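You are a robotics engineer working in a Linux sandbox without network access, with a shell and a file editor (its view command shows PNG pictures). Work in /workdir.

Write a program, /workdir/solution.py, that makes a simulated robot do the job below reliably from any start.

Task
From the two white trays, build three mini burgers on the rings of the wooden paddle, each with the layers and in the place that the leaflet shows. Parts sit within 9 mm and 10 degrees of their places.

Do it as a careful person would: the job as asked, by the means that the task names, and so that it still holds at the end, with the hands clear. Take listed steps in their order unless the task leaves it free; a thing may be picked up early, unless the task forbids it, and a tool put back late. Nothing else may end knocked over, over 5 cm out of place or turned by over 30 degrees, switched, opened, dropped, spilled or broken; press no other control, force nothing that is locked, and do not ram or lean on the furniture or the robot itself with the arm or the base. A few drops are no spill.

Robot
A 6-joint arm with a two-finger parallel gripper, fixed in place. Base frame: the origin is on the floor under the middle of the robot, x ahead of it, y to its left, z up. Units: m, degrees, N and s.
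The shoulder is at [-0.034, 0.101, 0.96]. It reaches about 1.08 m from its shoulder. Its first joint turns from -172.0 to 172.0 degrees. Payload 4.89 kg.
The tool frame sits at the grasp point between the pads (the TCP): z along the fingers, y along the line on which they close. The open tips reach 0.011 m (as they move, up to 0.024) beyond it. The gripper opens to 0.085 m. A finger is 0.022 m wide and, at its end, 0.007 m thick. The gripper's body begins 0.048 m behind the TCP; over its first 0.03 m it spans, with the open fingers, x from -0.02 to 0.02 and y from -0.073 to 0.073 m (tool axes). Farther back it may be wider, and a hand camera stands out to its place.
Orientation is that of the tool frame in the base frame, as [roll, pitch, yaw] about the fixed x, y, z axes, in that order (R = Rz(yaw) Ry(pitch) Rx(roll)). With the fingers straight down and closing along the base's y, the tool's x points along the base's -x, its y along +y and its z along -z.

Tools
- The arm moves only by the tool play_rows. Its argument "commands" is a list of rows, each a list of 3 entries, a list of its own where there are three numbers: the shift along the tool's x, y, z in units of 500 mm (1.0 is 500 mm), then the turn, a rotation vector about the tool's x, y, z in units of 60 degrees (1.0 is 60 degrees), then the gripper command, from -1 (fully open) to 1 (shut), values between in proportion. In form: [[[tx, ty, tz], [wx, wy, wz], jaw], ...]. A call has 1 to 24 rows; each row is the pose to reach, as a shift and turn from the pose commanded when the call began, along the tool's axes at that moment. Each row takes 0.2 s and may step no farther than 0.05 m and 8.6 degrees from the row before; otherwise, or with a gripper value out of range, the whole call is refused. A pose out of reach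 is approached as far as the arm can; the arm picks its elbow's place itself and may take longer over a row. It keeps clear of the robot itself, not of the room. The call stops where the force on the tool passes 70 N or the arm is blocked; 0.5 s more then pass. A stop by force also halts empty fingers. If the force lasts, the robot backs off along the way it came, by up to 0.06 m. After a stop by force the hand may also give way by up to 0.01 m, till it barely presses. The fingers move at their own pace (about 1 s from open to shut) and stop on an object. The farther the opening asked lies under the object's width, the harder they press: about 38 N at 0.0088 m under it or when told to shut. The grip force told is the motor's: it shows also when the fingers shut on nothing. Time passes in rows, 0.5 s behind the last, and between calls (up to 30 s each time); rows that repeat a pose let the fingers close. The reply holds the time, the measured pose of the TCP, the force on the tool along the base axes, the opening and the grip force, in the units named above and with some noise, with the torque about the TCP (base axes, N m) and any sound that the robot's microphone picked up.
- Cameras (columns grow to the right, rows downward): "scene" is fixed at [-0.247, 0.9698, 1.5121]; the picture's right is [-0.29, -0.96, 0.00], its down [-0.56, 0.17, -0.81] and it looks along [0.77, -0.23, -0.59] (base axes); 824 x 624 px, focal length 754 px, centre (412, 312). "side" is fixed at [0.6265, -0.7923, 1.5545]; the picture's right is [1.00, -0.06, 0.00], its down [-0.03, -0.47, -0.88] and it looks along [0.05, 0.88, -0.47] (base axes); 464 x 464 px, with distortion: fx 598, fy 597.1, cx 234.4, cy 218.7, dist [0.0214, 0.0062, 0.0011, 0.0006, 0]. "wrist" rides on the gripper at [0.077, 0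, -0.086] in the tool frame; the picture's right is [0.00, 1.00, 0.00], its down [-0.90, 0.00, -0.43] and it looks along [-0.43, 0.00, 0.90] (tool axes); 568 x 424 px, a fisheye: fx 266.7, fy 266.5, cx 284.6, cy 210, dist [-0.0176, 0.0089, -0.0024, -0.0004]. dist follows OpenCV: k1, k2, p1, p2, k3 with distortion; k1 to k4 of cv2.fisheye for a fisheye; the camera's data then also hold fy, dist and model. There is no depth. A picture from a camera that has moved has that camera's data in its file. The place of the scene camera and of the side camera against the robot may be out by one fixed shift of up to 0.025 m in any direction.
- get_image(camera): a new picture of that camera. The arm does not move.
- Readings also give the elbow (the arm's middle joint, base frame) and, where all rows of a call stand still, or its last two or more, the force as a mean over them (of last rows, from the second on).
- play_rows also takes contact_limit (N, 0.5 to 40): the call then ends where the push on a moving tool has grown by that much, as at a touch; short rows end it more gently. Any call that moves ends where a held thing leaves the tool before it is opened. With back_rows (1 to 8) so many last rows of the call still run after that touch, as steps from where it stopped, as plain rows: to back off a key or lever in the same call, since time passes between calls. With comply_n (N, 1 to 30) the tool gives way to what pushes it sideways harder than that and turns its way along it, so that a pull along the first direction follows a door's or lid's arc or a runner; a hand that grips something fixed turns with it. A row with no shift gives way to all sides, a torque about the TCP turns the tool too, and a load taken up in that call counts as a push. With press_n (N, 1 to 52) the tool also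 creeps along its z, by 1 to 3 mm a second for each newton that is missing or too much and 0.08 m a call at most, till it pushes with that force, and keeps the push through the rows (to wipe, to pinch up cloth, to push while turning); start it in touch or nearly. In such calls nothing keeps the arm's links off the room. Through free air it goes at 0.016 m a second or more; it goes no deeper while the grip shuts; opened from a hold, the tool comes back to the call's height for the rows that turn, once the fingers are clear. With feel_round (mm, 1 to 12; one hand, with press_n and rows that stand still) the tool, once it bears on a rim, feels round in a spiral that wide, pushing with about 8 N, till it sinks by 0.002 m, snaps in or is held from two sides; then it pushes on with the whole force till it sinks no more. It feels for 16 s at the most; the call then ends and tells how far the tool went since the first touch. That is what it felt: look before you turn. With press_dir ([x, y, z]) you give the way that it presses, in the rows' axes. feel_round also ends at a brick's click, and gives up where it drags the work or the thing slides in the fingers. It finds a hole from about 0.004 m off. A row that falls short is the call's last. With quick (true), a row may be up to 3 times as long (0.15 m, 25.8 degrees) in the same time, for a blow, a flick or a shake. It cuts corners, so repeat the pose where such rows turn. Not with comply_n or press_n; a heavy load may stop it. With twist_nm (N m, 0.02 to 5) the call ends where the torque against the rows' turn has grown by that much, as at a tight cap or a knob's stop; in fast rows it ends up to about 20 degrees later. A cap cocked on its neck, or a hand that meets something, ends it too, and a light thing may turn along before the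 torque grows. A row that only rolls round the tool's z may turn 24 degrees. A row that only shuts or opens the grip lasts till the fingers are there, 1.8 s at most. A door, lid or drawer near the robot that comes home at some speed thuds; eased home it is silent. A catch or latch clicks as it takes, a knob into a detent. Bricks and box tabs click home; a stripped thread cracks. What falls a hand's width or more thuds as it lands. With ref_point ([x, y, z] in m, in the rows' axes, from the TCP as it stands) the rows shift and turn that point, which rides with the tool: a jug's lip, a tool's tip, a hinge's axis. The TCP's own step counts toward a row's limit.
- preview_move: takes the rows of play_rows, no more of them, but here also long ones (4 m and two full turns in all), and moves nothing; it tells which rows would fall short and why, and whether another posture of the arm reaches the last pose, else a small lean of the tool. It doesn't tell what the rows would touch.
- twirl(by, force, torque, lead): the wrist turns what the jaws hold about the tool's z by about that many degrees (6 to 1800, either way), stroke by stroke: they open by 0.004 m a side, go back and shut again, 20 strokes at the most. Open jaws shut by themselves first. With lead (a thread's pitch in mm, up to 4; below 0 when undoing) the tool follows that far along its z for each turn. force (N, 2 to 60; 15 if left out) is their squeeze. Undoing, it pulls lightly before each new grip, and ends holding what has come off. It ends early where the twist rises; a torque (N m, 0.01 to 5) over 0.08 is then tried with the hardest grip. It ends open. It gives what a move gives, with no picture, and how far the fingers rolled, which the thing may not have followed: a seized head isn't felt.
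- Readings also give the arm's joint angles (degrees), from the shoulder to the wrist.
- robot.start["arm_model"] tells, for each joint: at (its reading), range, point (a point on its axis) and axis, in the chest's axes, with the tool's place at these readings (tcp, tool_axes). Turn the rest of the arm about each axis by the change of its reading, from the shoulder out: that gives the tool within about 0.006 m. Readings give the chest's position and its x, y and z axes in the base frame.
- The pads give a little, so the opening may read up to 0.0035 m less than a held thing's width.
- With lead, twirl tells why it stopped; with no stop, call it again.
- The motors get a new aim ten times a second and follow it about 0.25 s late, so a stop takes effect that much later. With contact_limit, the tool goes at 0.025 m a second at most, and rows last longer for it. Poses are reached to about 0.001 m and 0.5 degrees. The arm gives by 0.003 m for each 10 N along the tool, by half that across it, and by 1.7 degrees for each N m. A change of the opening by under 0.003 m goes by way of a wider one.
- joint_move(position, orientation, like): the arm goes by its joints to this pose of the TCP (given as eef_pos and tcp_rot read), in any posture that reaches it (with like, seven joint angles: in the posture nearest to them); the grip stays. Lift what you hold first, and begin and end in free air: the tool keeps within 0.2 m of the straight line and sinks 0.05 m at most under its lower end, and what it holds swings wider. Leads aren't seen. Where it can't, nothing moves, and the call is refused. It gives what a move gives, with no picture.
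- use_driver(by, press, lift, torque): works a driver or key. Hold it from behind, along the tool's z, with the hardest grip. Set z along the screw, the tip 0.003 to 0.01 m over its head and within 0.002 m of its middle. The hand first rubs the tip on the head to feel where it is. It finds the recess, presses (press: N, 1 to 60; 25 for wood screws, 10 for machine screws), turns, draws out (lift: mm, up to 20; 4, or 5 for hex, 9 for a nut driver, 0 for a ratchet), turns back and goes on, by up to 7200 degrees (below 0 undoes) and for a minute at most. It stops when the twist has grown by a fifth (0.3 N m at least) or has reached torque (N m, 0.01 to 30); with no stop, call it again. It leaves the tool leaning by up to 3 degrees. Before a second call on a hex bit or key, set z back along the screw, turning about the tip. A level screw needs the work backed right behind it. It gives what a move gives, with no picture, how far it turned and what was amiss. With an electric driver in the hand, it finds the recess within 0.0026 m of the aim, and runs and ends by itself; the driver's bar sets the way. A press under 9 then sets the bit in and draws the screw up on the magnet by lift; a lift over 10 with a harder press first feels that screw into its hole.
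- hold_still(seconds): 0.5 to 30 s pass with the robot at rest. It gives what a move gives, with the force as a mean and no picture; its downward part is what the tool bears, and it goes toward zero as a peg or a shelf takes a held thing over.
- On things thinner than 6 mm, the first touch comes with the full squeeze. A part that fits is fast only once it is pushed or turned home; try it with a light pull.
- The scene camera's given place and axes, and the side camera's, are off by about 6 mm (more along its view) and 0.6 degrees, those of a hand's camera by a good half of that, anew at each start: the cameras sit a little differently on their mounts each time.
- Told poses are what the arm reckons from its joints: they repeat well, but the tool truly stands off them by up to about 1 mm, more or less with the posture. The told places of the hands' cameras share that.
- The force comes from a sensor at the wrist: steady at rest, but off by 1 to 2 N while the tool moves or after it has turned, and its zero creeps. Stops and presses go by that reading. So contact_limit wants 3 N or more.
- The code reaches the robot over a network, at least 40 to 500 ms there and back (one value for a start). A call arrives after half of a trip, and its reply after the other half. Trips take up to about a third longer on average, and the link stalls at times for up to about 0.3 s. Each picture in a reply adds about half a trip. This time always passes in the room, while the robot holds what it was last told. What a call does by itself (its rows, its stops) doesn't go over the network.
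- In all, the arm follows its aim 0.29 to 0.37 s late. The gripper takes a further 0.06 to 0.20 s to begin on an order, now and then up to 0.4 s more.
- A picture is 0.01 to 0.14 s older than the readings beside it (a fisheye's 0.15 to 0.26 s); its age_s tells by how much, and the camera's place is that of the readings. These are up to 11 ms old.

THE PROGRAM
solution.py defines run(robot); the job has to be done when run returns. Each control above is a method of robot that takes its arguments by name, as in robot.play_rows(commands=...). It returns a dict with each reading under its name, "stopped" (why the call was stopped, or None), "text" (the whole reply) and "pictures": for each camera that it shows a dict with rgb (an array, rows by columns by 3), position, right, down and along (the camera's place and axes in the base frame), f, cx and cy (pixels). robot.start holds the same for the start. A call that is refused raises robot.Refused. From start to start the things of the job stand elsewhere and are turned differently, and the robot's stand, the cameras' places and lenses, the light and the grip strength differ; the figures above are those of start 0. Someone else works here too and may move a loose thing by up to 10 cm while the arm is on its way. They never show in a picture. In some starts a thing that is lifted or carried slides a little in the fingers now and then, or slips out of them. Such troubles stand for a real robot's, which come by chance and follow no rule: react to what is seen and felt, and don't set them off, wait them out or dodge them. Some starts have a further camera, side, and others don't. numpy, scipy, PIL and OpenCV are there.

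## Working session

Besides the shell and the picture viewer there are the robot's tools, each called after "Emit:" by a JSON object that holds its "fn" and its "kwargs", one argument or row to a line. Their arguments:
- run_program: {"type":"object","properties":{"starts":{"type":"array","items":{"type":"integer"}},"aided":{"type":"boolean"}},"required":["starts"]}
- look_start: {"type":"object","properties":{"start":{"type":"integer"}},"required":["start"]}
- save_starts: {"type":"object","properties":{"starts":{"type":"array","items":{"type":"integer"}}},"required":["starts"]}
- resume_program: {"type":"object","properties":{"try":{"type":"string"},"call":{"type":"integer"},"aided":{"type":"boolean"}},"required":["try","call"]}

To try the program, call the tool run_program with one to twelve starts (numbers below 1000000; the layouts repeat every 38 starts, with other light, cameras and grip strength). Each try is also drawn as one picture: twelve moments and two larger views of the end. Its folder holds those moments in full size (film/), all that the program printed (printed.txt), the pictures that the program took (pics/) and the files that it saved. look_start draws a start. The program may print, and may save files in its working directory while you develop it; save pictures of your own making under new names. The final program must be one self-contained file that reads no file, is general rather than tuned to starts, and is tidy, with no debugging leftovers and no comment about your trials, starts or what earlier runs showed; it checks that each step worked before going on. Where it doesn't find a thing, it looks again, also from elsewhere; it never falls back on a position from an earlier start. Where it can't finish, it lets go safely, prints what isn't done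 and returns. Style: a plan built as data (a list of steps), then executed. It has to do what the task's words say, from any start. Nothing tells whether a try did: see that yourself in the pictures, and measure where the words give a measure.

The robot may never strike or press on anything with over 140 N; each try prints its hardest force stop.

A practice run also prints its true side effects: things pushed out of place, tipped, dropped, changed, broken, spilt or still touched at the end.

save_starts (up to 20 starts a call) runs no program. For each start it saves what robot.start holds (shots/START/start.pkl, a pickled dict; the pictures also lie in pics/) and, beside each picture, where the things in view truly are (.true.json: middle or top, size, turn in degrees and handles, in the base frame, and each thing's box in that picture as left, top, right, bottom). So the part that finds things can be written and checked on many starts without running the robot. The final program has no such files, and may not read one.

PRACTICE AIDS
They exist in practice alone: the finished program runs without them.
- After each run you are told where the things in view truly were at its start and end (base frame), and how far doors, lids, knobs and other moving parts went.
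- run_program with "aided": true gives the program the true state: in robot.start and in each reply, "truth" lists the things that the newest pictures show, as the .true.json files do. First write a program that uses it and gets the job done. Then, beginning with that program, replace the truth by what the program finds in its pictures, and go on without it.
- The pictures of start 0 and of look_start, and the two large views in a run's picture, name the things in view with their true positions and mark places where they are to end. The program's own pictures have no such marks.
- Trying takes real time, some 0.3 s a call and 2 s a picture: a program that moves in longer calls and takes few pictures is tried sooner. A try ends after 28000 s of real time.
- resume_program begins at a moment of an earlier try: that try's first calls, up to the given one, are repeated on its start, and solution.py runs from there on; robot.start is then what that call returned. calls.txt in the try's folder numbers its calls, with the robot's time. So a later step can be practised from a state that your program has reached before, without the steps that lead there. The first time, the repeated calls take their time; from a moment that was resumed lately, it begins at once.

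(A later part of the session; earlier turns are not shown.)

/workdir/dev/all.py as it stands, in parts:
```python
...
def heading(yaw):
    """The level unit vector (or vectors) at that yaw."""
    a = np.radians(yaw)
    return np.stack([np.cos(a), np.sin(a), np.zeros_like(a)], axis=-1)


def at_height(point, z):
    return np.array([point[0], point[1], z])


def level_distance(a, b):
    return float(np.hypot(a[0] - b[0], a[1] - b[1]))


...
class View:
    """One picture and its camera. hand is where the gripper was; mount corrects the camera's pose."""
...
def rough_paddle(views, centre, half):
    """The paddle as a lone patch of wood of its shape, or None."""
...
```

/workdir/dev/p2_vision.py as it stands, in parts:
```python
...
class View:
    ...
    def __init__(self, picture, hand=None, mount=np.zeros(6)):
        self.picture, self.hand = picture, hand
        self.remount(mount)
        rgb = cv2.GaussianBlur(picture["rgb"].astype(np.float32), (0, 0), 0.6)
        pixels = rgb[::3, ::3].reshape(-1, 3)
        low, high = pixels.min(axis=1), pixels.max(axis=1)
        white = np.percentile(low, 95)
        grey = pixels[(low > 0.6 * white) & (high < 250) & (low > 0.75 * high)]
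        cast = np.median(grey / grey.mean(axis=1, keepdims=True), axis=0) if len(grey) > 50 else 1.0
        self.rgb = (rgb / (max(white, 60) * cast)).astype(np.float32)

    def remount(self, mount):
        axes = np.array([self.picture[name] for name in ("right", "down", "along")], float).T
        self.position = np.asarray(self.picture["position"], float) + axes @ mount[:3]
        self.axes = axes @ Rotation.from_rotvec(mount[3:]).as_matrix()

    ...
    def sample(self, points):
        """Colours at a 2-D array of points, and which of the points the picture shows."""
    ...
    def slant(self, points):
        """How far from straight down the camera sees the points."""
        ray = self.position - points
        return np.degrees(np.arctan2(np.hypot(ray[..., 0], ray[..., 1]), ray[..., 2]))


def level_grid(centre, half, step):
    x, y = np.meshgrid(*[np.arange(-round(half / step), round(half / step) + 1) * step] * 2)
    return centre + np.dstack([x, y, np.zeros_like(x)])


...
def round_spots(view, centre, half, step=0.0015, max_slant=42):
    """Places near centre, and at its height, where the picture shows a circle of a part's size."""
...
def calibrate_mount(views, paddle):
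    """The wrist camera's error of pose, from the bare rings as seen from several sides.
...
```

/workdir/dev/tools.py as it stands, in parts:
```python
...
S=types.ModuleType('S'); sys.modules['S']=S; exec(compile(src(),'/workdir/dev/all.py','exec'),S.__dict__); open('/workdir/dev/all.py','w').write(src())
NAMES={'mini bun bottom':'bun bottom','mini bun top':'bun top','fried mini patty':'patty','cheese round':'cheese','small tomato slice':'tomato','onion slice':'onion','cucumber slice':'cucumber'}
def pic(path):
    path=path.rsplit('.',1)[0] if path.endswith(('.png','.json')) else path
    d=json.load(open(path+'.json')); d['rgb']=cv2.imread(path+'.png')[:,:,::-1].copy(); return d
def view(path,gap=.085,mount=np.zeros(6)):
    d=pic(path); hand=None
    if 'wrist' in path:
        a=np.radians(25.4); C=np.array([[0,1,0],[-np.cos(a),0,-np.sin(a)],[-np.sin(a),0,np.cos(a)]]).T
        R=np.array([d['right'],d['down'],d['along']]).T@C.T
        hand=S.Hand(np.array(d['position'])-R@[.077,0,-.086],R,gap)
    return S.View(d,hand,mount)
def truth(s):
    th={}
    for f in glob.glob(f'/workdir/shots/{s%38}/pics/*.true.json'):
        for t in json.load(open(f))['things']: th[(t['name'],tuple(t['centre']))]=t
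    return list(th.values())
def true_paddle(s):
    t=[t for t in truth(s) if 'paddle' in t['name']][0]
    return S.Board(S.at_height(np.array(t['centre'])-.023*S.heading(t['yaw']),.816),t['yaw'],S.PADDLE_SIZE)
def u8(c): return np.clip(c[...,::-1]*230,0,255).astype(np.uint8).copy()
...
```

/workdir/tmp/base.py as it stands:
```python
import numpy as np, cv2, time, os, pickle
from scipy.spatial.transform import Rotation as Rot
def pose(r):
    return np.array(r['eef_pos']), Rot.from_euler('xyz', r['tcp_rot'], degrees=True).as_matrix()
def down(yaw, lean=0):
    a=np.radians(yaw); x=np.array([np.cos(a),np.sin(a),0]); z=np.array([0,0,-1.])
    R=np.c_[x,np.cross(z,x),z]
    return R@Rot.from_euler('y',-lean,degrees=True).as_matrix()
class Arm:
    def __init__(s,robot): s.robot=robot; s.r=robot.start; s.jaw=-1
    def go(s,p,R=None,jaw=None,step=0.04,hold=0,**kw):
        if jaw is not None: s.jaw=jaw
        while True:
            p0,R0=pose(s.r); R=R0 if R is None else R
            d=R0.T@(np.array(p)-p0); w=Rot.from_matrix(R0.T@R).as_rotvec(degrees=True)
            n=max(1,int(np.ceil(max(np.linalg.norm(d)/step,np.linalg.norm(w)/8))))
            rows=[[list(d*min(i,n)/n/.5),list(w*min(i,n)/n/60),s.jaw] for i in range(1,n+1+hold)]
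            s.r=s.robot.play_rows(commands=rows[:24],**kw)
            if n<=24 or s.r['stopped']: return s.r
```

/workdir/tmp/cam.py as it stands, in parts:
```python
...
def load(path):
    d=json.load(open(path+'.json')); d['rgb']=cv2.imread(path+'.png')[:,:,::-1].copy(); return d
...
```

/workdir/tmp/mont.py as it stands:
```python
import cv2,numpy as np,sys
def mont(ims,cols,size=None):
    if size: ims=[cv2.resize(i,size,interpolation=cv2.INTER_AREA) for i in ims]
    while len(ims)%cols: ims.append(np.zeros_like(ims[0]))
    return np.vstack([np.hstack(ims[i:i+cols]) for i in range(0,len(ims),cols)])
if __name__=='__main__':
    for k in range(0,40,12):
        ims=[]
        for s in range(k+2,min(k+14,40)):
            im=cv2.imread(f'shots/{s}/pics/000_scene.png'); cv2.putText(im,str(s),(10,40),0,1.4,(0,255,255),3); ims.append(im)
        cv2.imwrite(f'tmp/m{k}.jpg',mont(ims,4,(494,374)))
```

View /workdir/tmp/a.jpg

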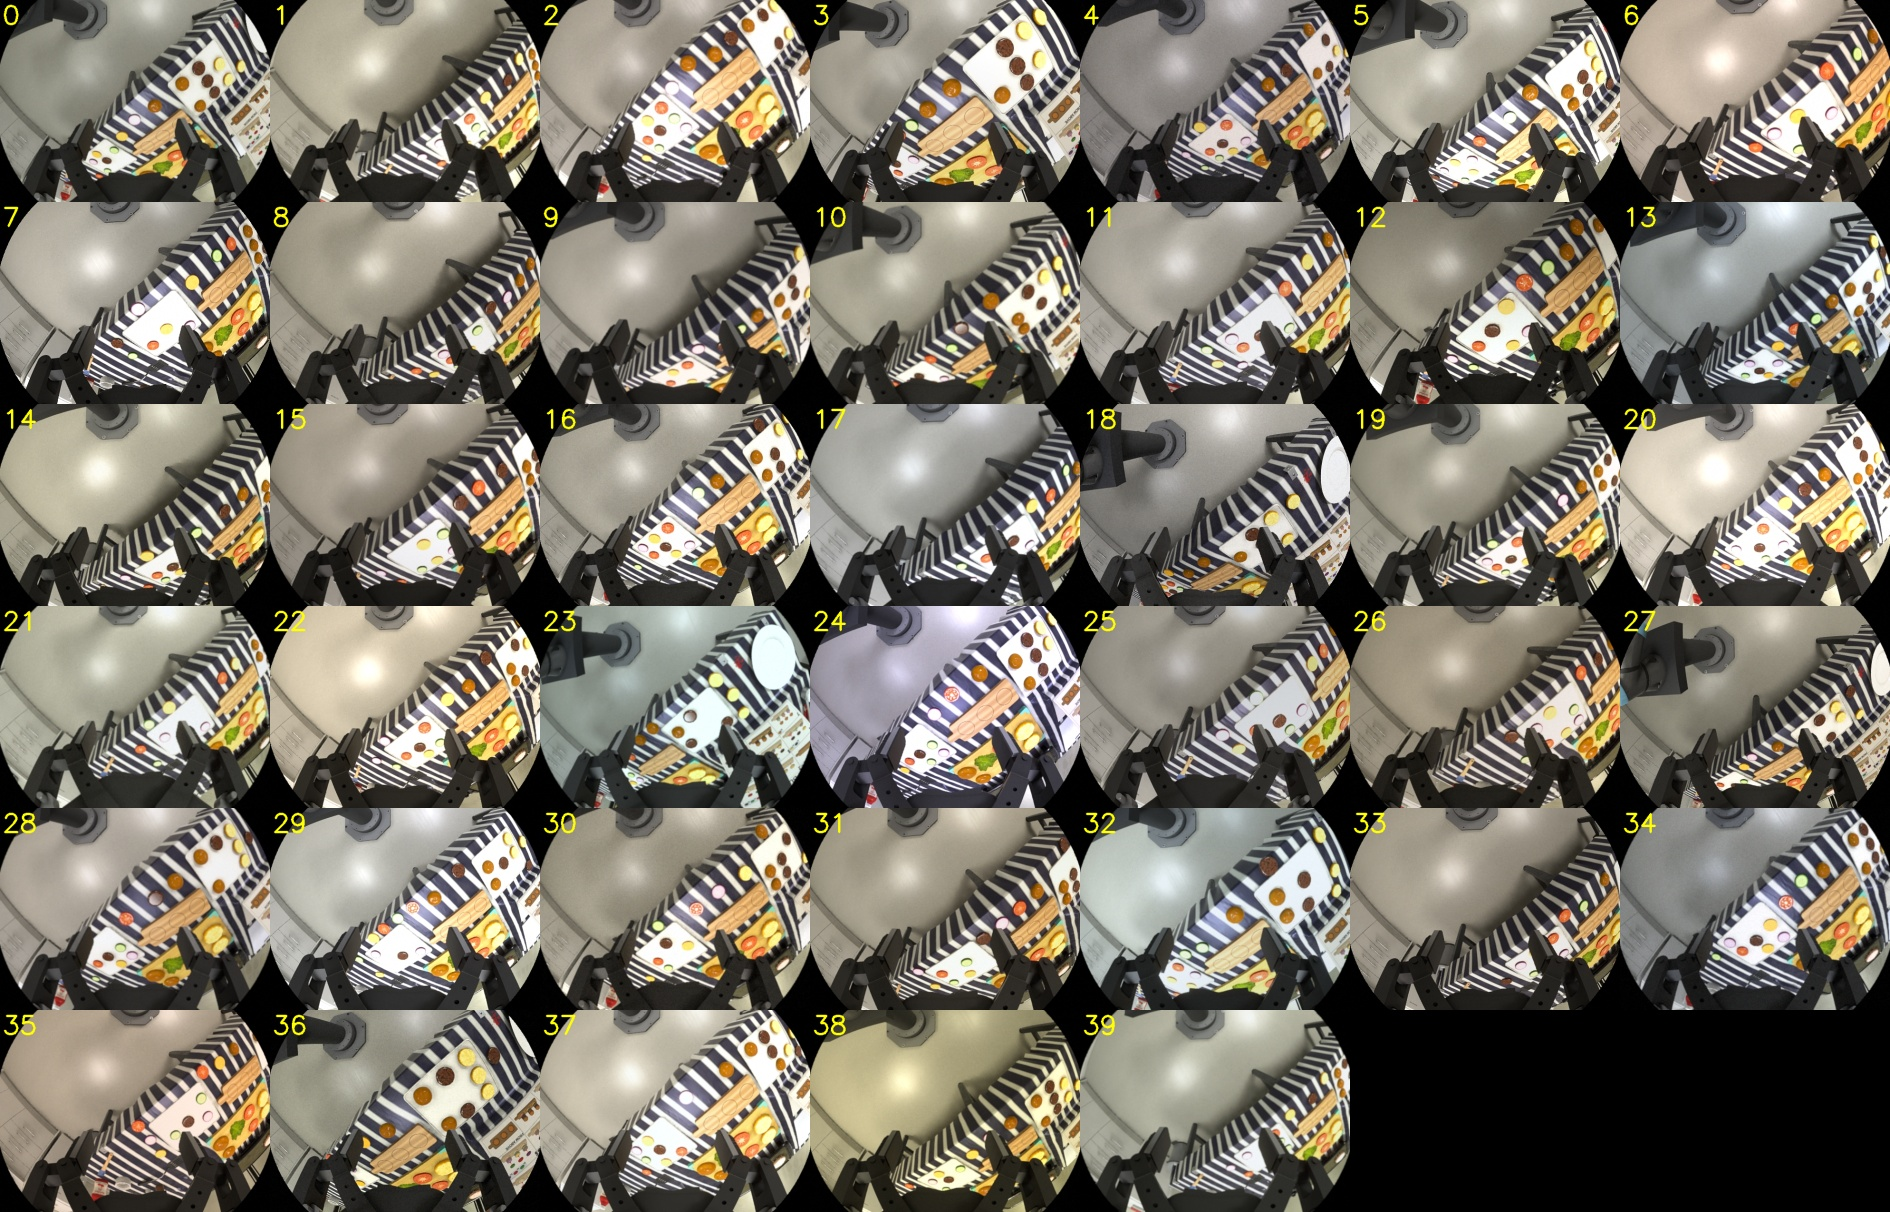

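```bash
cd /workdir/dev; python3 - <<'E'
from tools import *
from scipy.optimize import least_squares
Hs=pickle.load(open('../tmp/leafH.pkl','rb'))
# card corners in start 14: bottom-left, bottom-right, top-right
c=np.array([[271,925],[936,541],[755,60]],np.float32)/3+[0,110]
ref=cv2.perspectiveTransform(c[None],Hs[14])
for s in range(38):
    if s in (3,10,36): continue
    d=pic(f'/workdir/shots/{s}/pics/000_scene'); px=cv2.perspectiveTransform(ref,np.linalg.inv(Hs[s]))[0]
    T=true_paddle(s); b,_=S.rough_paddle([S.View(d)],T.centre,.3); off=T.centre-b.centre
    rays=np.c_[(px-[d['cx'],d['cy']])/d['f'],np.ones(3)]@np.array([d['right'],d['down'],d['along']]); o=np.array(d['position'])+off
    A,B=[o+r*(.8-o[2])/r[2] for r in rays[:2]]; u=(B-A)/np.linalg.norm(B-A); C=o+rays[2]*((B-o)@u)/(rays[2]@u); n=np.array([-u[1],u[0],0])
    dm=min((A-t['centre'])@n for t in truth(s) if (t['centre']-B)@u<.05)
    loc=lambda p:np.round([(p-T.centre)@S.heading(-45.),(p-T.centre)@S.heading(45.),p[2]],2).tolist()
    P=np.array([loc(np.array(t['centre'])) for t in truth(s)])
    if s%3==0 or dm<.1: print(s,loc(A)[:2],loc(B)[:2],loc(C),'near',round(dm,3),P.min(0)[:2],P.max(0)[:2])
E
cd /workdir; cat tmp/base.py > solution.py; cat >> solution.py <<'E'
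def run(robot):
    a=Arm(robot)
    T=robot.start['truth']
    pad=[t for t in T if 'paddle' in t['name']][0]; py=pad['yaw']
    u=np.array([np.cos(np.radians(py)),np.sin(np.radians(py)),0]); m=np.array(pad['centre'])-.022*u
    v=np.array([-u[1],u[0],0]); log=[]
    def look(p,z,yaw):
        p=np.array([p[0],p[1],z])-.077*down(yaw)[:,0]; b=np.array([.06,0,z]); r=np.linalg.norm(p-b)
        p=b+(p-b)*min(1,.85/r)
        a.go(p,down(yaw),hold=2); log.append(robot.get_image(camera='wrist')['truth'])
    for yaw,z in ((315,.93),(225,.95),(135,.93),(90,1.0)): look(m,z,yaw)
    for i,k in enumerate(np.arange(-3,4)*.15):
        look(m+u*k-v*(.0 if i%2 else .05),.98,225+k/.45*70)
    pickle.dump(log,open('truth.pkl','wb'))
E
```

```text
0 [-0.68, 0.16] [-0.21, 0.16] [-0.21, 0.29, 1.11] near 0.156 [-0.47 -0.15] [0.56 0.02]
5 [-0.67, 0.17] [-0.22, 0.17] [-0.23, 0.29, 1.1] near 0.077 [-0.45 -0.15] [0.56 0.1 ]
6 [-0.65, 0.18] [-0.22, 0.18] [-0.22, 0.3, 1.09] near 0.142 [-0.46 -0.14] [0.52 0.04]
9 [-0.66, 0.16] [-0.22, 0.16] [-0.22, 0.27, 1.1] near 0.139 [-0.46 -0.18] [0.55 0.02]
12 [-0.65, 0.21] [-0.21, 0.21] [-0.21, 0.33, 1.1] near 0.163 [-0.47 -0.13] [0.57 0.05]
15 [-0.67, 0.17] [-0.21, 0.17] [-0.21, 0.29, 1.1] near 0.148 [-0.46 -0.18] [0.59 0.05]
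18 [-0.66, 0.15] [-0.22, 0.15] [-0.22, 0.28, 1.1] near 0.124 [-0.47 -0.17] [0.41 0.03]
21 [-0.68, 0.16] [-0.23, 0.16] [-0.23, 0.28, 1.1] near 0.143 [-0.46 -0.18] [0.54 0.02]
24 [-0.64, 0.18] [-0.19, 0.18] [-0.19, 0.3, 1.1] near 0.139 [-0.46 -0.13] [0.54 0.04]
27 [-0.67, 0.2] [-0.23, 0.2] [-0.23, 0.31, 1.1] near 0.134 [-0.47 -0.12] [0.56 0.06]
29 [-0.67, 0.15] [-0.22, 0.16] [-0.22, 0.28, 1.1] near 0.095 [-0.46 -0.2 ] [0.55 0.06]
30 [-0.65, 0.18] [-0.2, 0.19] [-0.2, 0.31, 1.1] near 0.131 [-0.46 -0.19] [0.58 0.05]
32 [-0.67, 0.16] [-0.22, 0.16] [-0.22, 0.28, 1.1] near 0.065 [-0.47 -0.16] [0.58 0.1 ]
33 [-0.66, 0.18] [-0.2, 0.18] [-0.2, 0.3, 1.1] near 0.142 [-0.46 -0.15] [0.54 0.04]
34 [-0.68, 0.15] [-0.23, 0.15] [-0.23, 0.26, 1.1] near 0.088 [-0.46 -0.14] [0.42 0.06]
```

Emit:
{"fn": "run_program", "kwargs": {
  "starts": [20,23,24,29,38,13,27,35],
  "aided": true
}}

```text
start 20: the program ran to its end; ended at 32 s after 22 calls; force stops 0; side effects: none; picture: runs/005_start20/film.png
truly, at the start (base frame, m): serving paddle middle [0.525, 0.501, 0.808], turned -48.0 degrees; mini bun bottom middle [0.105, 0.742, 0.808], turned -24.0 degrees; fried mini patty middle [0.235, 0.646, 0.81], turned 2.0 degrees; cheese round middle [0.839, 0.149, 0.804], turned 155.0 degrees; fried mini patty middle [0.283, 0.693, 0.81], turned 143.0 degrees; onion slice middle [0.734, 0.147, 0.808], turned 49.0 degrees; mini bun top middle [0.385, 0.493, 0.812], turned 126.0 degrees; mini bun bottom middle [0.196, 0.851, 0.808], turned -63.0 degrees; cucumber slice middle [0.801, 0.287, 0.808], turned 13.0 degrees; fried mini patty middle [0.446, 0.417, 0.806], turned 19.0 degrees; cheese round middle [0.502, 0.347, 0.804], turned -67.0 degrees; small tomato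 slice middle [0.614, 0.268, 0.808], turned -45.0 degrees; mini bun top middle [0.385, 0.674, 0.816], turned 138.0 degrees; mini bun bottom middle [0.27, 0.801, 0.812], turned -123.0 degrees; small tomato slice middle [0.883, 0.071, 0.804], turned -167.0 degrees; fried mini patty middle [0.721, 0.255, 0.81], turned 143.0 degrees
truly, at the end (base frame, m): serving paddle middle [0.525, 0.501, 0.808], turned -48.0 degrees; mini bun bottom middle [0.105, 0.742, 0.808], turned -24.0 degrees; fried mini patty middle [0.235, 0.646, 0.81], turned 2.0 degrees; cheese round middle [0.839, 0.149, 0.804], turned 155.0 degrees; fried mini patty middle [0.283, 0.693, 0.81], turned 143.0 degrees; onion slice middle [0.734, 0.147, 0.808], turned 49.0 degrees; mini bun top middle [0.385, 0.493, 0.812], turned 126.0 degrees; mini bun bottom middle [0.196, 0.851, 0.808], turned -63.0 degrees; cucumber slice middle [0.801, 0.287, 0.808], turned 13.0 degrees; fried mini patty middle [0.446, 0.417, 0.806], turned 19.0 degrees; cheese round middle [0.502, 0.347, 0.804], turned -67.0 degrees; small tomato slice middle [0.614, 0.268, 0.808], turned -45.0 degrees; mini bun top middle [0.385, 0.674, 0.816], turned 138.0 degrees; mini bun bottom middle [0.27, 0.801, 0.812], turned -123.0 degrees; small tomato slice middle [0.883, 0.071, 0.804], turned -167.0 degrees; fried mini patty middle [0.721, 0.255, 0.81], turned 143.0 degrees

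start 23: the program ran to its end; ended at 31 s after 22 calls; force stops 0; side effects: none; picture: runs/005_start23/film.png
truly, at the start (base frame, m): serving paddle middle [0.629, 0.46, 0.808], turned -45.0 degrees; mini bun bottom middle [0.251, 0.773, 0.808], turned 42.0 degrees; fried mini patty middle [0.342, 0.61, 0.81], turned 2.0 degrees; cheese round middle [0.808, 0.132, 0.808], turned -43.0 degrees; fried mini patty middle [0.373, 0.771, 0.81], turned -134.0 degrees; onion slice middle [0.89, 0.034, 0.804], turned -52.0 degrees; mini bun top middle [0.402, 0.46, 0.812], turned 179.0 degrees; mini bun bottom middle [0.198, 0.696, 0.808], turned 130.0 degrees; cucumber slice middle [0.767, 0.279, 0.808], turned 96.0 degrees; fried mini patty middle [0.482, 0.624, 0.81], turned 59.0 degrees; cheese round middle [0.875, 0.267, 0.808], turned -76.0 degrees; small tomato slice middle [0.593, 0.321, 0.804], turned -78.0 degrees; mini bun top middle [0.468, 0.396, 0.812], turned -178.0 degrees; mini bun bottom middle [0.331, 0.841, 0.808], turned -3.0 degrees; small tomato slice middle [1.013, 0.134, 0.804], turned -135.0 degrees; fried mini patty middle [0.827, 0.219, 0.81], turned 143.0 degrees
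truly, at the end (base frame, m): serving paddle middle [0.629, 0.46, 0.808], turned -45.0 degrees; mini bun bottom middle [0.251, 0.773, 0.808], turned 42.0 degrees; fried mini patty middle [0.342, 0.61, 0.81], turned 2.0 degrees; cheese round middle [0.808, 0.132, 0.808], turned -43.0 degrees; fried mini patty middle [0.373, 0.771, 0.81], turned -134.0 degrees; onion slice middle [0.89, 0.034, 0.804], turned -52.0 degrees; mini bun top middle [0.402, 0.46, 0.812], turned 179.0 degrees; mini bun bottom middle [0.198, 0.696, 0.808], turned 130.0 degrees; cucumber slice middle [0.767, 0.279, 0.808], turned 96.0 degrees; fried mini patty middle [0.482, 0.624, 0.81], turned 59.0 degrees; cheese round middle [0.875, 0.267, 0.808], turned -76.0 degrees; small tomato slice middle [0.593, 0.321, 0.804], turned -78.0 degrees; mini bun top middle [0.468, 0.396, 0.812], turned -178.0 degrees; mini bun bottom middle [0.331, 0.841, 0.808], turned -3.0 degrees; small tomato slice middle [1.013, 0.134, 0.804], turned -135.0 degrees; fried mini patty middle [0.827, 0.219, 0.81], turned 143.0 degrees

start 24: the program ran to its end; ended at 31 s after 22 calls; force stops 0; side effects: none; picture: runs/005_start24/film.png
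truly, at the start (base frame, m): serving paddle middle [0.523, 0.566, 0.808], turned -45.0 degrees; mini bun bottom middle [0.175, 0.776, 0.812], turned -45.0 degrees; fried mini patty middle [0.235, 0.716, 0.81], turned 2.0 degrees; cheese round middle [0.805, 0.12, 0.804], turned 28.0 degrees; fried mini patty middle [0.283, 0.764, 0.81], turned 143.0 degrees; onion slice middle [0.516, 0.401, 0.804], turned -171.0 degrees; mini bun top middle [0.371, 0.549, 0.812], turned -38.0 degrees; mini bun bottom middle [0.223, 0.824, 0.812], turned 96.0 degrees; cucumber slice middle [0.661, 0.385, 0.808], turned 96.0 degrees; fried mini patty middle [0.33, 0.811, 0.81], turned -76.0 degrees; cheese round middle [0.869, 0.22, 0.804], turned 36.0 degrees; small tomato slice middle [0.442, 0.461, 0.804], turned 169.0 degrees; mini bun top middle [0.318, 0.673, 0.816], turned 164.0 degrees; mini bun bottom middle [0.114, 0.847, 0.808], turned 38.0 degrees; small tomato slice middle [0.781, 0.265, 0.808], turned -170.0 degrees; fried mini patty middle [0.721, 0.325, 0.81], turned 143.0 degrees
truly, at the end (base frame, m): serving paddle middle [0.523, 0.566, 0.808], turned -45.0 degrees; mini bun bottom middle [0.175, 0.776, 0.812], turned -45.0 degrees; fried mini patty middle [0.235, 0.716, 0.81], turned 2.0 degrees; cheese round middle [0.805, 0.12, 0.804], turned 28.0 degrees; fried mini patty middle [0.283, 0.764, 0.81], turned 143.0 degrees; onion slice middle [0.516, 0.401, 0.804], turned -171.0 degrees; mini bun top middle [0.371, 0.549, 0.812], turned -38.0 degrees; mini bun bottom middle [0.223, 0.824, 0.812], turned 96.0 degrees; cucumber slice middle [0.661, 0.385, 0.808], turned 96.0 degrees; fried mini patty middle [0.33, 0.811, 0.81], turned -76.0 degrees;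 cheese round middle [0.869, 0.22, 0.804], turned 36.0 degrees; small tomato slice middle [0.442, 0.461, 0.804], turned 169.0 degrees; mini bun top middle [0.318, 0.673, 0.816], turned 164.0 degrees; mini bun bottom middle [0.114, 0.847, 0.808], turned 38.0 degrees; small tomato slice middle [0.781, 0.265, 0.808], turned -170.0 degrees; fried mini patty middle [0.721, 0.325, 0.81], turned 143.0 degrees

start 29: the program ran to its end; ended at 35 s after 22 calls; force stops 0; side effects: none; picture: runs/005_start29/film.png
truly, at the start (base frame, m): serving paddle middle [0.617, 0.588, 0.808], turned -47.0 degrees; mini bun bottom middle [0.246, 0.776, 0.812], turned -45.0 degrees; fried mini patty middle [0.411, 0.549, 0.806], turned 30.0 degrees; cheese round middle [0.706, 0.222, 0.804], turned 37.0 degrees; fried mini patty middle [0.354, 0.764, 0.81], turned 143.0 degrees; onion slice middle [0.805, 0.218, 0.808], turned 49.0 degrees; mini bun top middle [0.383, 0.679, 0.816], turned 55.0 degrees; mini bun bottom middle [0.293, 0.824, 0.812], turned 96.0 degrees; cucumber slice middle [0.602, 0.332, 0.804], turned 133.0 degrees; fried mini patty middle [0.328, 0.963, 0.807], turned -20.0 degrees; cheese round middle [0.986, 0.213, 0.804], turned 110.0 degrees; small tomato slice middle [0.557, 0.389, 0.804], turned 67.0 degrees; mini bun top middle [0.519, 0.468, 0.812], turned 152.0 degrees; mini bun bottom middle [0.228, 0.887, 0.808], turned -131.0 degrees; small tomato slice middle [0.653, 0.273, 0.804], turned 40.0 degrees; fried mini patty middle [0.808, 0.349, 0.81], turned -165.0 degrees
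truly, at the end (base frame, m): serving paddle middle [0.617, 0.588, 0.808], turned -47.0 degrees; mini bun bottom middle [0.246, 0.776, 0.812], turned -45.0 degrees; fried mini patty middle [0.411, 0.549, 0.806], turned 30.0 degrees; cheese round middle [0.706, 0.222, 0.804], turned 37.0 degrees; fried mini patty middle [0.354, 0.764, 0.81], turned 143.0 degrees; onion slice middle [0.805, 0.218, 0.808], turned 49.0 degrees; mini bun top middle [0.383, 0.679, 0.816], turned 55.0 degrees; mini bun bottom middle [0.293, 0.824, 0.812], turned 96.0 degrees; cucumber slice middle [0.602, 0.332, 0.804], turned 133.0 degrees; fried mini patty middle [0.328, 0.963, 0.807], turned -20.0 degrees; cheese round middle [0.986, 0.213, 0.804], turned 110.0 degrees; small tomato slice middle [0.557, 0.389, 0.804], turned 67.0 degrees; mini bun top middle [0.519, 0.468, 0.812], turned 152.0 degrees; mini bun bottom middle [0.228, 0.887, 0.808], turned -131.0 degrees; small tomato slice middle [0.653, 0.273, 0.804], turned 40.0 degrees; fried mini patty middle [0.808, 0.349, 0.81], turned -165.0 degrees

start 38: the program ran to its end; ended at 28 s after 22 calls; force stops 0; side effects: none; picture: runs/005_start38/film.png
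truly, at the start (base frame, m): serving paddle middle [0.687, 0.585, 0.808], turned -45.0 degrees; mini bun bottom middle [0.351, 0.801, 0.812], turned -126.0 degrees; fried mini patty middle [0.377, 0.709, 0.81], turned 3.0 degrees; cheese round middle [0.815, 0.278, 0.808], turned 2.0 degrees; fried mini patty middle [0.423, 0.758, 0.81], turned 144.0 degrees; onion slice middle [0.886, 0.243, 0.808], turned -136.0 degrees; mini bun top middle [0.438, 0.65, 0.816], turned 50.0 degrees; mini bun bottom middle [0.344, 0.936, 0.808], turned 7.0 degrees; cucumber slice middle [0.771, 0.377, 0.808], turned 144.0 degrees; fried mini patty middle [0.469, 0.806, 0.81], turned -75.0 degrees; cheese round middle [0.681, 0.421, 0.804], turned 13.0 degrees; small tomato slice middle [0.958, 0.101, 0.804], turned -63.0 degrees; mini bun top middle [0.529, 0.554, 0.812], turned 110.0 degrees; mini bun bottom middle [0.408, 0.865, 0.812], turned -122.0 degrees; small tomato slice middle [1.054, 0.24, 0.804], turned 169.0 degrees; fried mini patty middle [0.863, 0.325, 0.81], turned 143.0 degrees
truly, at the end (base frame, m): serving paddle middle [0.687, 0.585, 0.808], turned -45.0 degrees; mini bun bottom middle [0.351, 0.801, 0.812], turned -126.0 degrees; fried mini patty middle [0.377, 0.709, 0.81], turned 3.0 degrees; cheese round middle [0.815, 0.278, 0.808], turned 2.0 degrees; fried mini patty middle [0.423, 0.758, 0.81], turned 144.0 degrees; onion slice middle [0.886, 0.243, 0.808], turned -136.0 degrees; mini bun top middle [0.438, 0.65, 0.816], turned 50.0 degrees; mini bun bottom middle [0.344, 0.936, 0.808], turned 7.0 degrees; cucumber slice middle [0.771, 0.377, 0.808], turned 144.0 degrees; fried mini patty middle [0.469, 0.806, 0.81], turned -75.0 degrees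; cheese round middle [0.681, 0.421, 0.804], turned 13.0 degrees; small tomato slice middle [0.958, 0.101, 0.804], turned -63.0 degrees; mini bun top middle [0.529, 0.554, 0.812], turned 110.0 degrees; mini bun bottom middle [0.408, 0.865, 0.812], turned -122.0 degrees; small tomato slice middle [1.054, 0.24, 0.804], turned 169.0 degrees; fried mini patty middle [0.863, 0.325, 0.81], turned 143.0 degrees

start 13: the program ran to its end; ended at 30 s after 22 calls; force stops 0; side effects: none; picture: runs/005_start13/film.png
truly, at the start (base frame, m): serving paddle middle [0.594, 0.566, 0.808], turned -45.0 degrees; mini bun bottom middle [0.162, 0.76, 0.808], turned 131.0 degrees; fried mini patty middle [0.189, 0.841, 0.806], turned -40.0 degrees; cheese round middle [0.617, 0.397, 0.804], turned 99.0 degrees; fried mini patty middle [0.354, 0.764, 0.81], turned 143.0 degrees; onion slice middle [0.729, 0.279, 0.808], turned -52.0 degrees; mini bun top middle [0.366, 0.656, 0.816], turned 49.0 degrees; mini bun bottom middle [0.293, 0.824, 0.812], turned 96.0 degrees; cucumber slice middle [0.487, 0.531, 0.804], turned -137.0 degrees; fried mini patty middle [0.401, 0.811, 0.81], turned -76.0 degrees; cheese round middle [0.839, 0.373, 0.808], turned -76.0 degrees; small tomato slice middle [0.531, 0.454, 0.804], turned -133.0 degrees; mini bun top middle [0.418, 0.583, 0.812], turned -153.0 degrees; mini bun bottom middle [0.251, 0.914, 0.808], turned 122.0 degrees; small tomato slice middle [0.958, 0.236, 0.804], turned -138.0 degrees; fried mini patty middle [0.792, 0.325, 0.81], turned 143.0 degrees
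truly, at the end (base frame, m): serving paddle middle [0.594, 0.566, 0.808], turned -45.0 degrees; mini bun bottom middle [0.162, 0.76, 0.808], turned 131.0 degrees; fried mini patty middle [0.189, 0.841, 0.806], turned -40.0 degrees; cheese round middle [0.617, 0.397, 0.804], turned 99.0 degrees; fried mini patty middle [0.354, 0.764, 0.81], turned 143.0 degrees; onion slice middle [0.729, 0.279, 0.808], turned -52.0 degrees; mini bun top middle [0.366, 0.656, 0.816], turned 49.0 degrees; mini bun bottom middle [0.293, 0.824, 0.812], turned 96.0 degrees; cucumber slice middle [0.487, 0.531, 0.804], turned -137.0 degrees; fried mini patty middle [0.401, 0.811, 0.81], turned -76.0 degrees; cheese round middle [0.839, 0.373, 0.808], turned -76.0 degrees; small tomato slice middle [0.531, 0.454, 0.804], turned -133.0 degrees; mini bun top middle [0.418, 0.583, 0.812], turned -153.0 degrees; mini bun bottom middle [0.251, 0.914, 0.808], turned 122.0 degrees; small tomato slice middle [0.958, 0.236, 0.804], turned -138.0 degrees; fried mini patty middle [0.792, 0.325, 0.81], turned 143.0 degrees

start 27: the program ran to its end; ended at 29 s after 22 calls; force stops 0; side effects: none; picture: runs/005_start27/film.png
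truly, at the start (base frame, m): serving paddle middle [0.556, 0.52, 0.808], turned -45.0 degrees; mini bun bottom middle [0.212, 0.736, 0.812], turned -45.0 degrees; fried mini patty middle [0.272, 0.676, 0.81], turned 2.0 degrees; cheese round middle [0.55, 0.36, 0.804], turned 53.0 degrees; fried mini patty middle [0.145, 0.806, 0.806], turned -53.0 degrees; onion slice middle [0.881, 0.111, 0.804], turned 14.0 degrees; mini bun top middle [0.404, 0.513, 0.812], turned 13.0 degrees; mini bun bottom middle [0.26, 0.783, 0.812], turned 96.0 degrees; cucumber slice middle [0.697, 0.35, 0.808], turned 96.0 degrees; fried mini patty middle [0.367, 0.77, 0.81], turned -76.0 degrees; cheese round middle [0.804, 0.337, 0.808], turned -76.0 degrees; small tomato slice middle [0.766, 0.193, 0.808], turned 41.0 degrees; mini bun top middle [0.354, 0.625, 0.816], turned -122.0 degrees; mini bun bottom middle [0.252, 0.914, 0.808], turned 174.0 degrees; small tomato slice middle [0.97, 0.181, 0.804], turned -42.0 degrees; fried mini patty middle [0.757, 0.29, 0.81], turned 143.0 degrees
truly, at the end (base frame, m): serving paddle middle [0.556, 0.52, 0.808], turned -45.0 degrees; mini bun bottom middle [0.212, 0.736, 0.812], turned -45.0 degrees; fried mini patty middle [0.272, 0.676, 0.81], turned 2.0 degrees; cheese round middle [0.55, 0.36, 0.804], turned 53.0 degrees; fried mini patty middle [0.145, 0.806, 0.806], turned -53.0 degrees; onion slice middle [0.881, 0.111, 0.804], turned 14.0 degrees; mini bun top middle [0.404, 0.513, 0.812], turned 13.0 degrees; mini bun bottom middle [0.26, 0.783, 0.812], turned 96.0 degrees; cucumber slice middle [0.697, 0.35, 0.808], turned 96.0 degrees; fried mini patty middle [0.367, 0.77, 0.81], turned -76.0 degrees; cheese round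 middle [0.804, 0.337, 0.808], turned -76.0 degrees; small tomato slice middle [0.766, 0.193, 0.808], turned 41.0 degrees; mini bun top middle [0.354, 0.625, 0.816], turned -122.0 degrees; mini bun bottom middle [0.252, 0.914, 0.808], turned 174.0 degrees; small tomato slice middle [0.97, 0.181, 0.804], turned -42.0 degrees; fried mini patty middle [0.757, 0.29, 0.81], turned 143.0 degrees

start 35: the program ran to its end; ended at 35 s after 22 calls; force stops 0; side effects: none; picture: runs/005_start35/film.png
truly, at the start (base frame, m): serving paddle middle [0.566, 0.464, 0.808], turned -48.0 degrees; mini bun bottom middle [0.211, 0.67, 0.812], turned -45.0 degrees; fried mini patty middle [0.271, 0.61, 0.81], turned 2.0 degrees; cheese round middle [0.508, 0.323, 0.804], turned 169.0 degrees; fried mini patty middle [0.318, 0.658, 0.81], turned 143.0 degrees; onion slice middle [0.847, 0.07, 0.804], turned 171.0 degrees; mini bun top middle [0.331, 0.55, 0.816], turned 49.0 degrees; mini bun bottom middle [0.258, 0.718, 0.812], turned 96.0 degrees; cucumber slice middle [0.655, 0.257, 0.808], turned -79.0 degrees; fried mini patty middle [0.366, 0.705, 0.81], turned -76.0 degrees; cheese round middle [0.934, 0.124, 0.804], turned 179.0 degrees; small tomato slice middle [0.554, 0.247, 0.804], turned -127.0 degrees; mini bun top middle [0.436, 0.394, 0.812], turned -136.0 degrees; mini bun bottom middle [0.272, 0.849, 0.808], turned -27.0 degrees; small tomato slice middle [0.777, 0.016, 0.804], turned 136.0 degrees; fried mini patty middle [0.757, 0.219, 0.81], turned 143.0 degrees
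truly, at the end (base frame, m): serving paddle middle [0.566, 0.464, 0.808], turned -48.0 degrees; mini bun bottom middle [0.211, 0.67, 0.812], turned -45.0 degrees; fried mini patty middle [0.271, 0.61, 0.81], turned 2.0 degrees; cheese round middle [0.508, 0.323, 0.804], turned 169.0 degrees; fried mini patty middle [0.318, 0.658, 0.81], turned 143.0 degrees; onion slice middle [0.847, 0.07, 0.804], turned 171.0 degrees; mini bun top middle [0.331, 0.55, 0.816], turned 49.0 degrees; mini bun bottom middle [0.258, 0.718, 0.812], turned 96.0 degrees; cucumber slice middle [0.655, 0.257, 0.808], turned -79.0 degrees; fried mini patty middle [0.366, 0.705, 0.81], turned -76.0 degrees; cheese round middle [0.934, 0.124, 0.804], turned 179.0 degrees; small tomato slice middle [0.554, 0.247, 0.804], turned -127.0 degrees; mini bun top middle [0.436, 0.394, 0.812], turned -136.0 degrees; mini bun bottom middle [0.272, 0.849, 0.808], turned -27.0 degrees; small tomato slice middle [0.777, 0.016, 0.804], turned 136.0 degrees; fried mini patty middle [0.757, 0.219, 0.81], turned 143.0 degrees
```

```bash
cd /workdir
cd dev; python3 - <<'E'
import re
s=open('p2_vision.py').read()
s=s.replace("""        cast = np.median(grey / grey.mean(axis=1, keepdims=True), axis=0) if len(grey) > 50 else 1.0
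        self.rgb = (rgb / (max(white, 60) * cast)).astype(np.float32)""","""        cast = np.median(grey / grey.mean(axis=1, keepdims=True), axis=0) if len(grey) > 50 else np.ones(3)
        white = np.percentile((pixels / cast).min(axis=1), 96)
        self.rgb = (np.minimum(rgb / cast, 255 / cast.max()) / max(white, 60)).astype(np.float32)""")
s=s.replace("""        white = np.percentile(low, 95)
        grey = pixels[(low > 0.6 * white) & (high < 250) & (low > 0.75 * high)]""","""        grey = pixels[(low > 0.65 * np.percentile(low, 96)) & (high < 248) & (low > 0.72 * high)]""")
open('p2_vision.py','w').write(s)
E
cat > t2.py <<'E'
from tools import *
data=[]
for s in (20,23,24,29,38,13,27,35):
    f=sorted(glob.glob(f'/workdir/runs/005_start{s}/pics/*wrist.png'))[1:]
    V=[view(x) for x in f]; T=true_paddle(s)
    b,sc=S.rough_paddle(V[1:2],T.centre,.3)
    m,b,e=S.calibrate_mount(V[:4],b); print(s,round(sc,2),m,b.centre-T.centre,round(b.yaw-T.yaw,1),round(e,2))
    cl=[]
    for i,v in enumerate(V):
        v.remount(m)
        for p in S.round_spots(v,S.at_height(v.position,.81),.3,max_slant=48):
            for c in cl:
                if S.level_distance(np.median(c,0),p)<.012: c.append(p); break
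            else: cl.append([p])
    cl=[np.median(c,0) for c in cl]
    for t in truth(s):
        if t['name'] in NAMES:
            d=min(S.level_distance(t['centre'],c) for c in cl)
            if d>.006: print('   miss',t['name'],round(d,3))
            for x,v in zip(f,V):
                foot=S.at_height(t['centre'],t['foot_top_z'][0])
                if v.slant(foot)<48 and v.sample((foot+.03*S.AROUND)[None])[1].mean()>.8: data.append((s,x,m,NAMES[t['name']],foot))
pickle.dump(data,open('../tmp/data5.pkl','wb'))
ims=[]
for k in S.KINDS:
    D=[d for d in data if d[3]==k]; print(k,len(D))
    for j in np.linspace(0,len(D)-1,44).astype(int):
        s,x,m,_,foot=D[j]; v=view(x,mount=m)
        ims.append(u8(v.sample(S.level_grid(foot+S.UP*.008,.04,.001))[0]))
cv2.imwrite('../tmp/a.png',mont(ims,22))
E
python3 t2.py
```

```text
20 0.97 [-0.0024  0.0013 -0.0007 -0.0016  0.0011  0.0007] [ 0.0024 -0.0011  0.    ] 0.8 0.13
   miss small tomato slice 0.088
23 0.97 [-0.0007  0.002   0.0003 -0.0002 -0.0005 -0.0003] [ 0.0011 -0.0004  0.    ] 0.4 0.11
24 0.98 [-0.003   0.0012  0.0061 -0.001  -0.0008 -0.0005] [-0.0004 -0.0012  0.    ] 0.1 0.16
   miss cheese round 0.118
29 0.96 [ 0.0019  0.0016  0.0035 -0.0018  0.0014 -0.001 ] [ 0.0004 -0.0014  0.    ] 0.6 0.18
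38 0.97 [ 0.0022  0.0004  0.0005 -0.0017  0.0015  0.0015] [ 0.0005 -0.0027  0.    ] -0.3 0.13
   miss small tomato slice 0.158
13 0.98 [ 0.0013  0.0007  0.0021 -0.0027  0.0014  0.0006] [0.001 0.    0.   ] 0.3 0.13
27 0.96 [-0.0025 -0.002  -0.0035  0.0027 -0.0009 -0.0006] [ 0.0006 -0.0024  0.    ] 0.1 0.11
35 0.98 [-0.0012 -0.0001  0.0039  0.0004  0.0005  0.0002] [-0.0002 -0.001   0.    ] -0.2 0.13
bun bottom 40
bun top 78
patty 97
cheese 41
tomato 31
onion 9
cucumber 35
```

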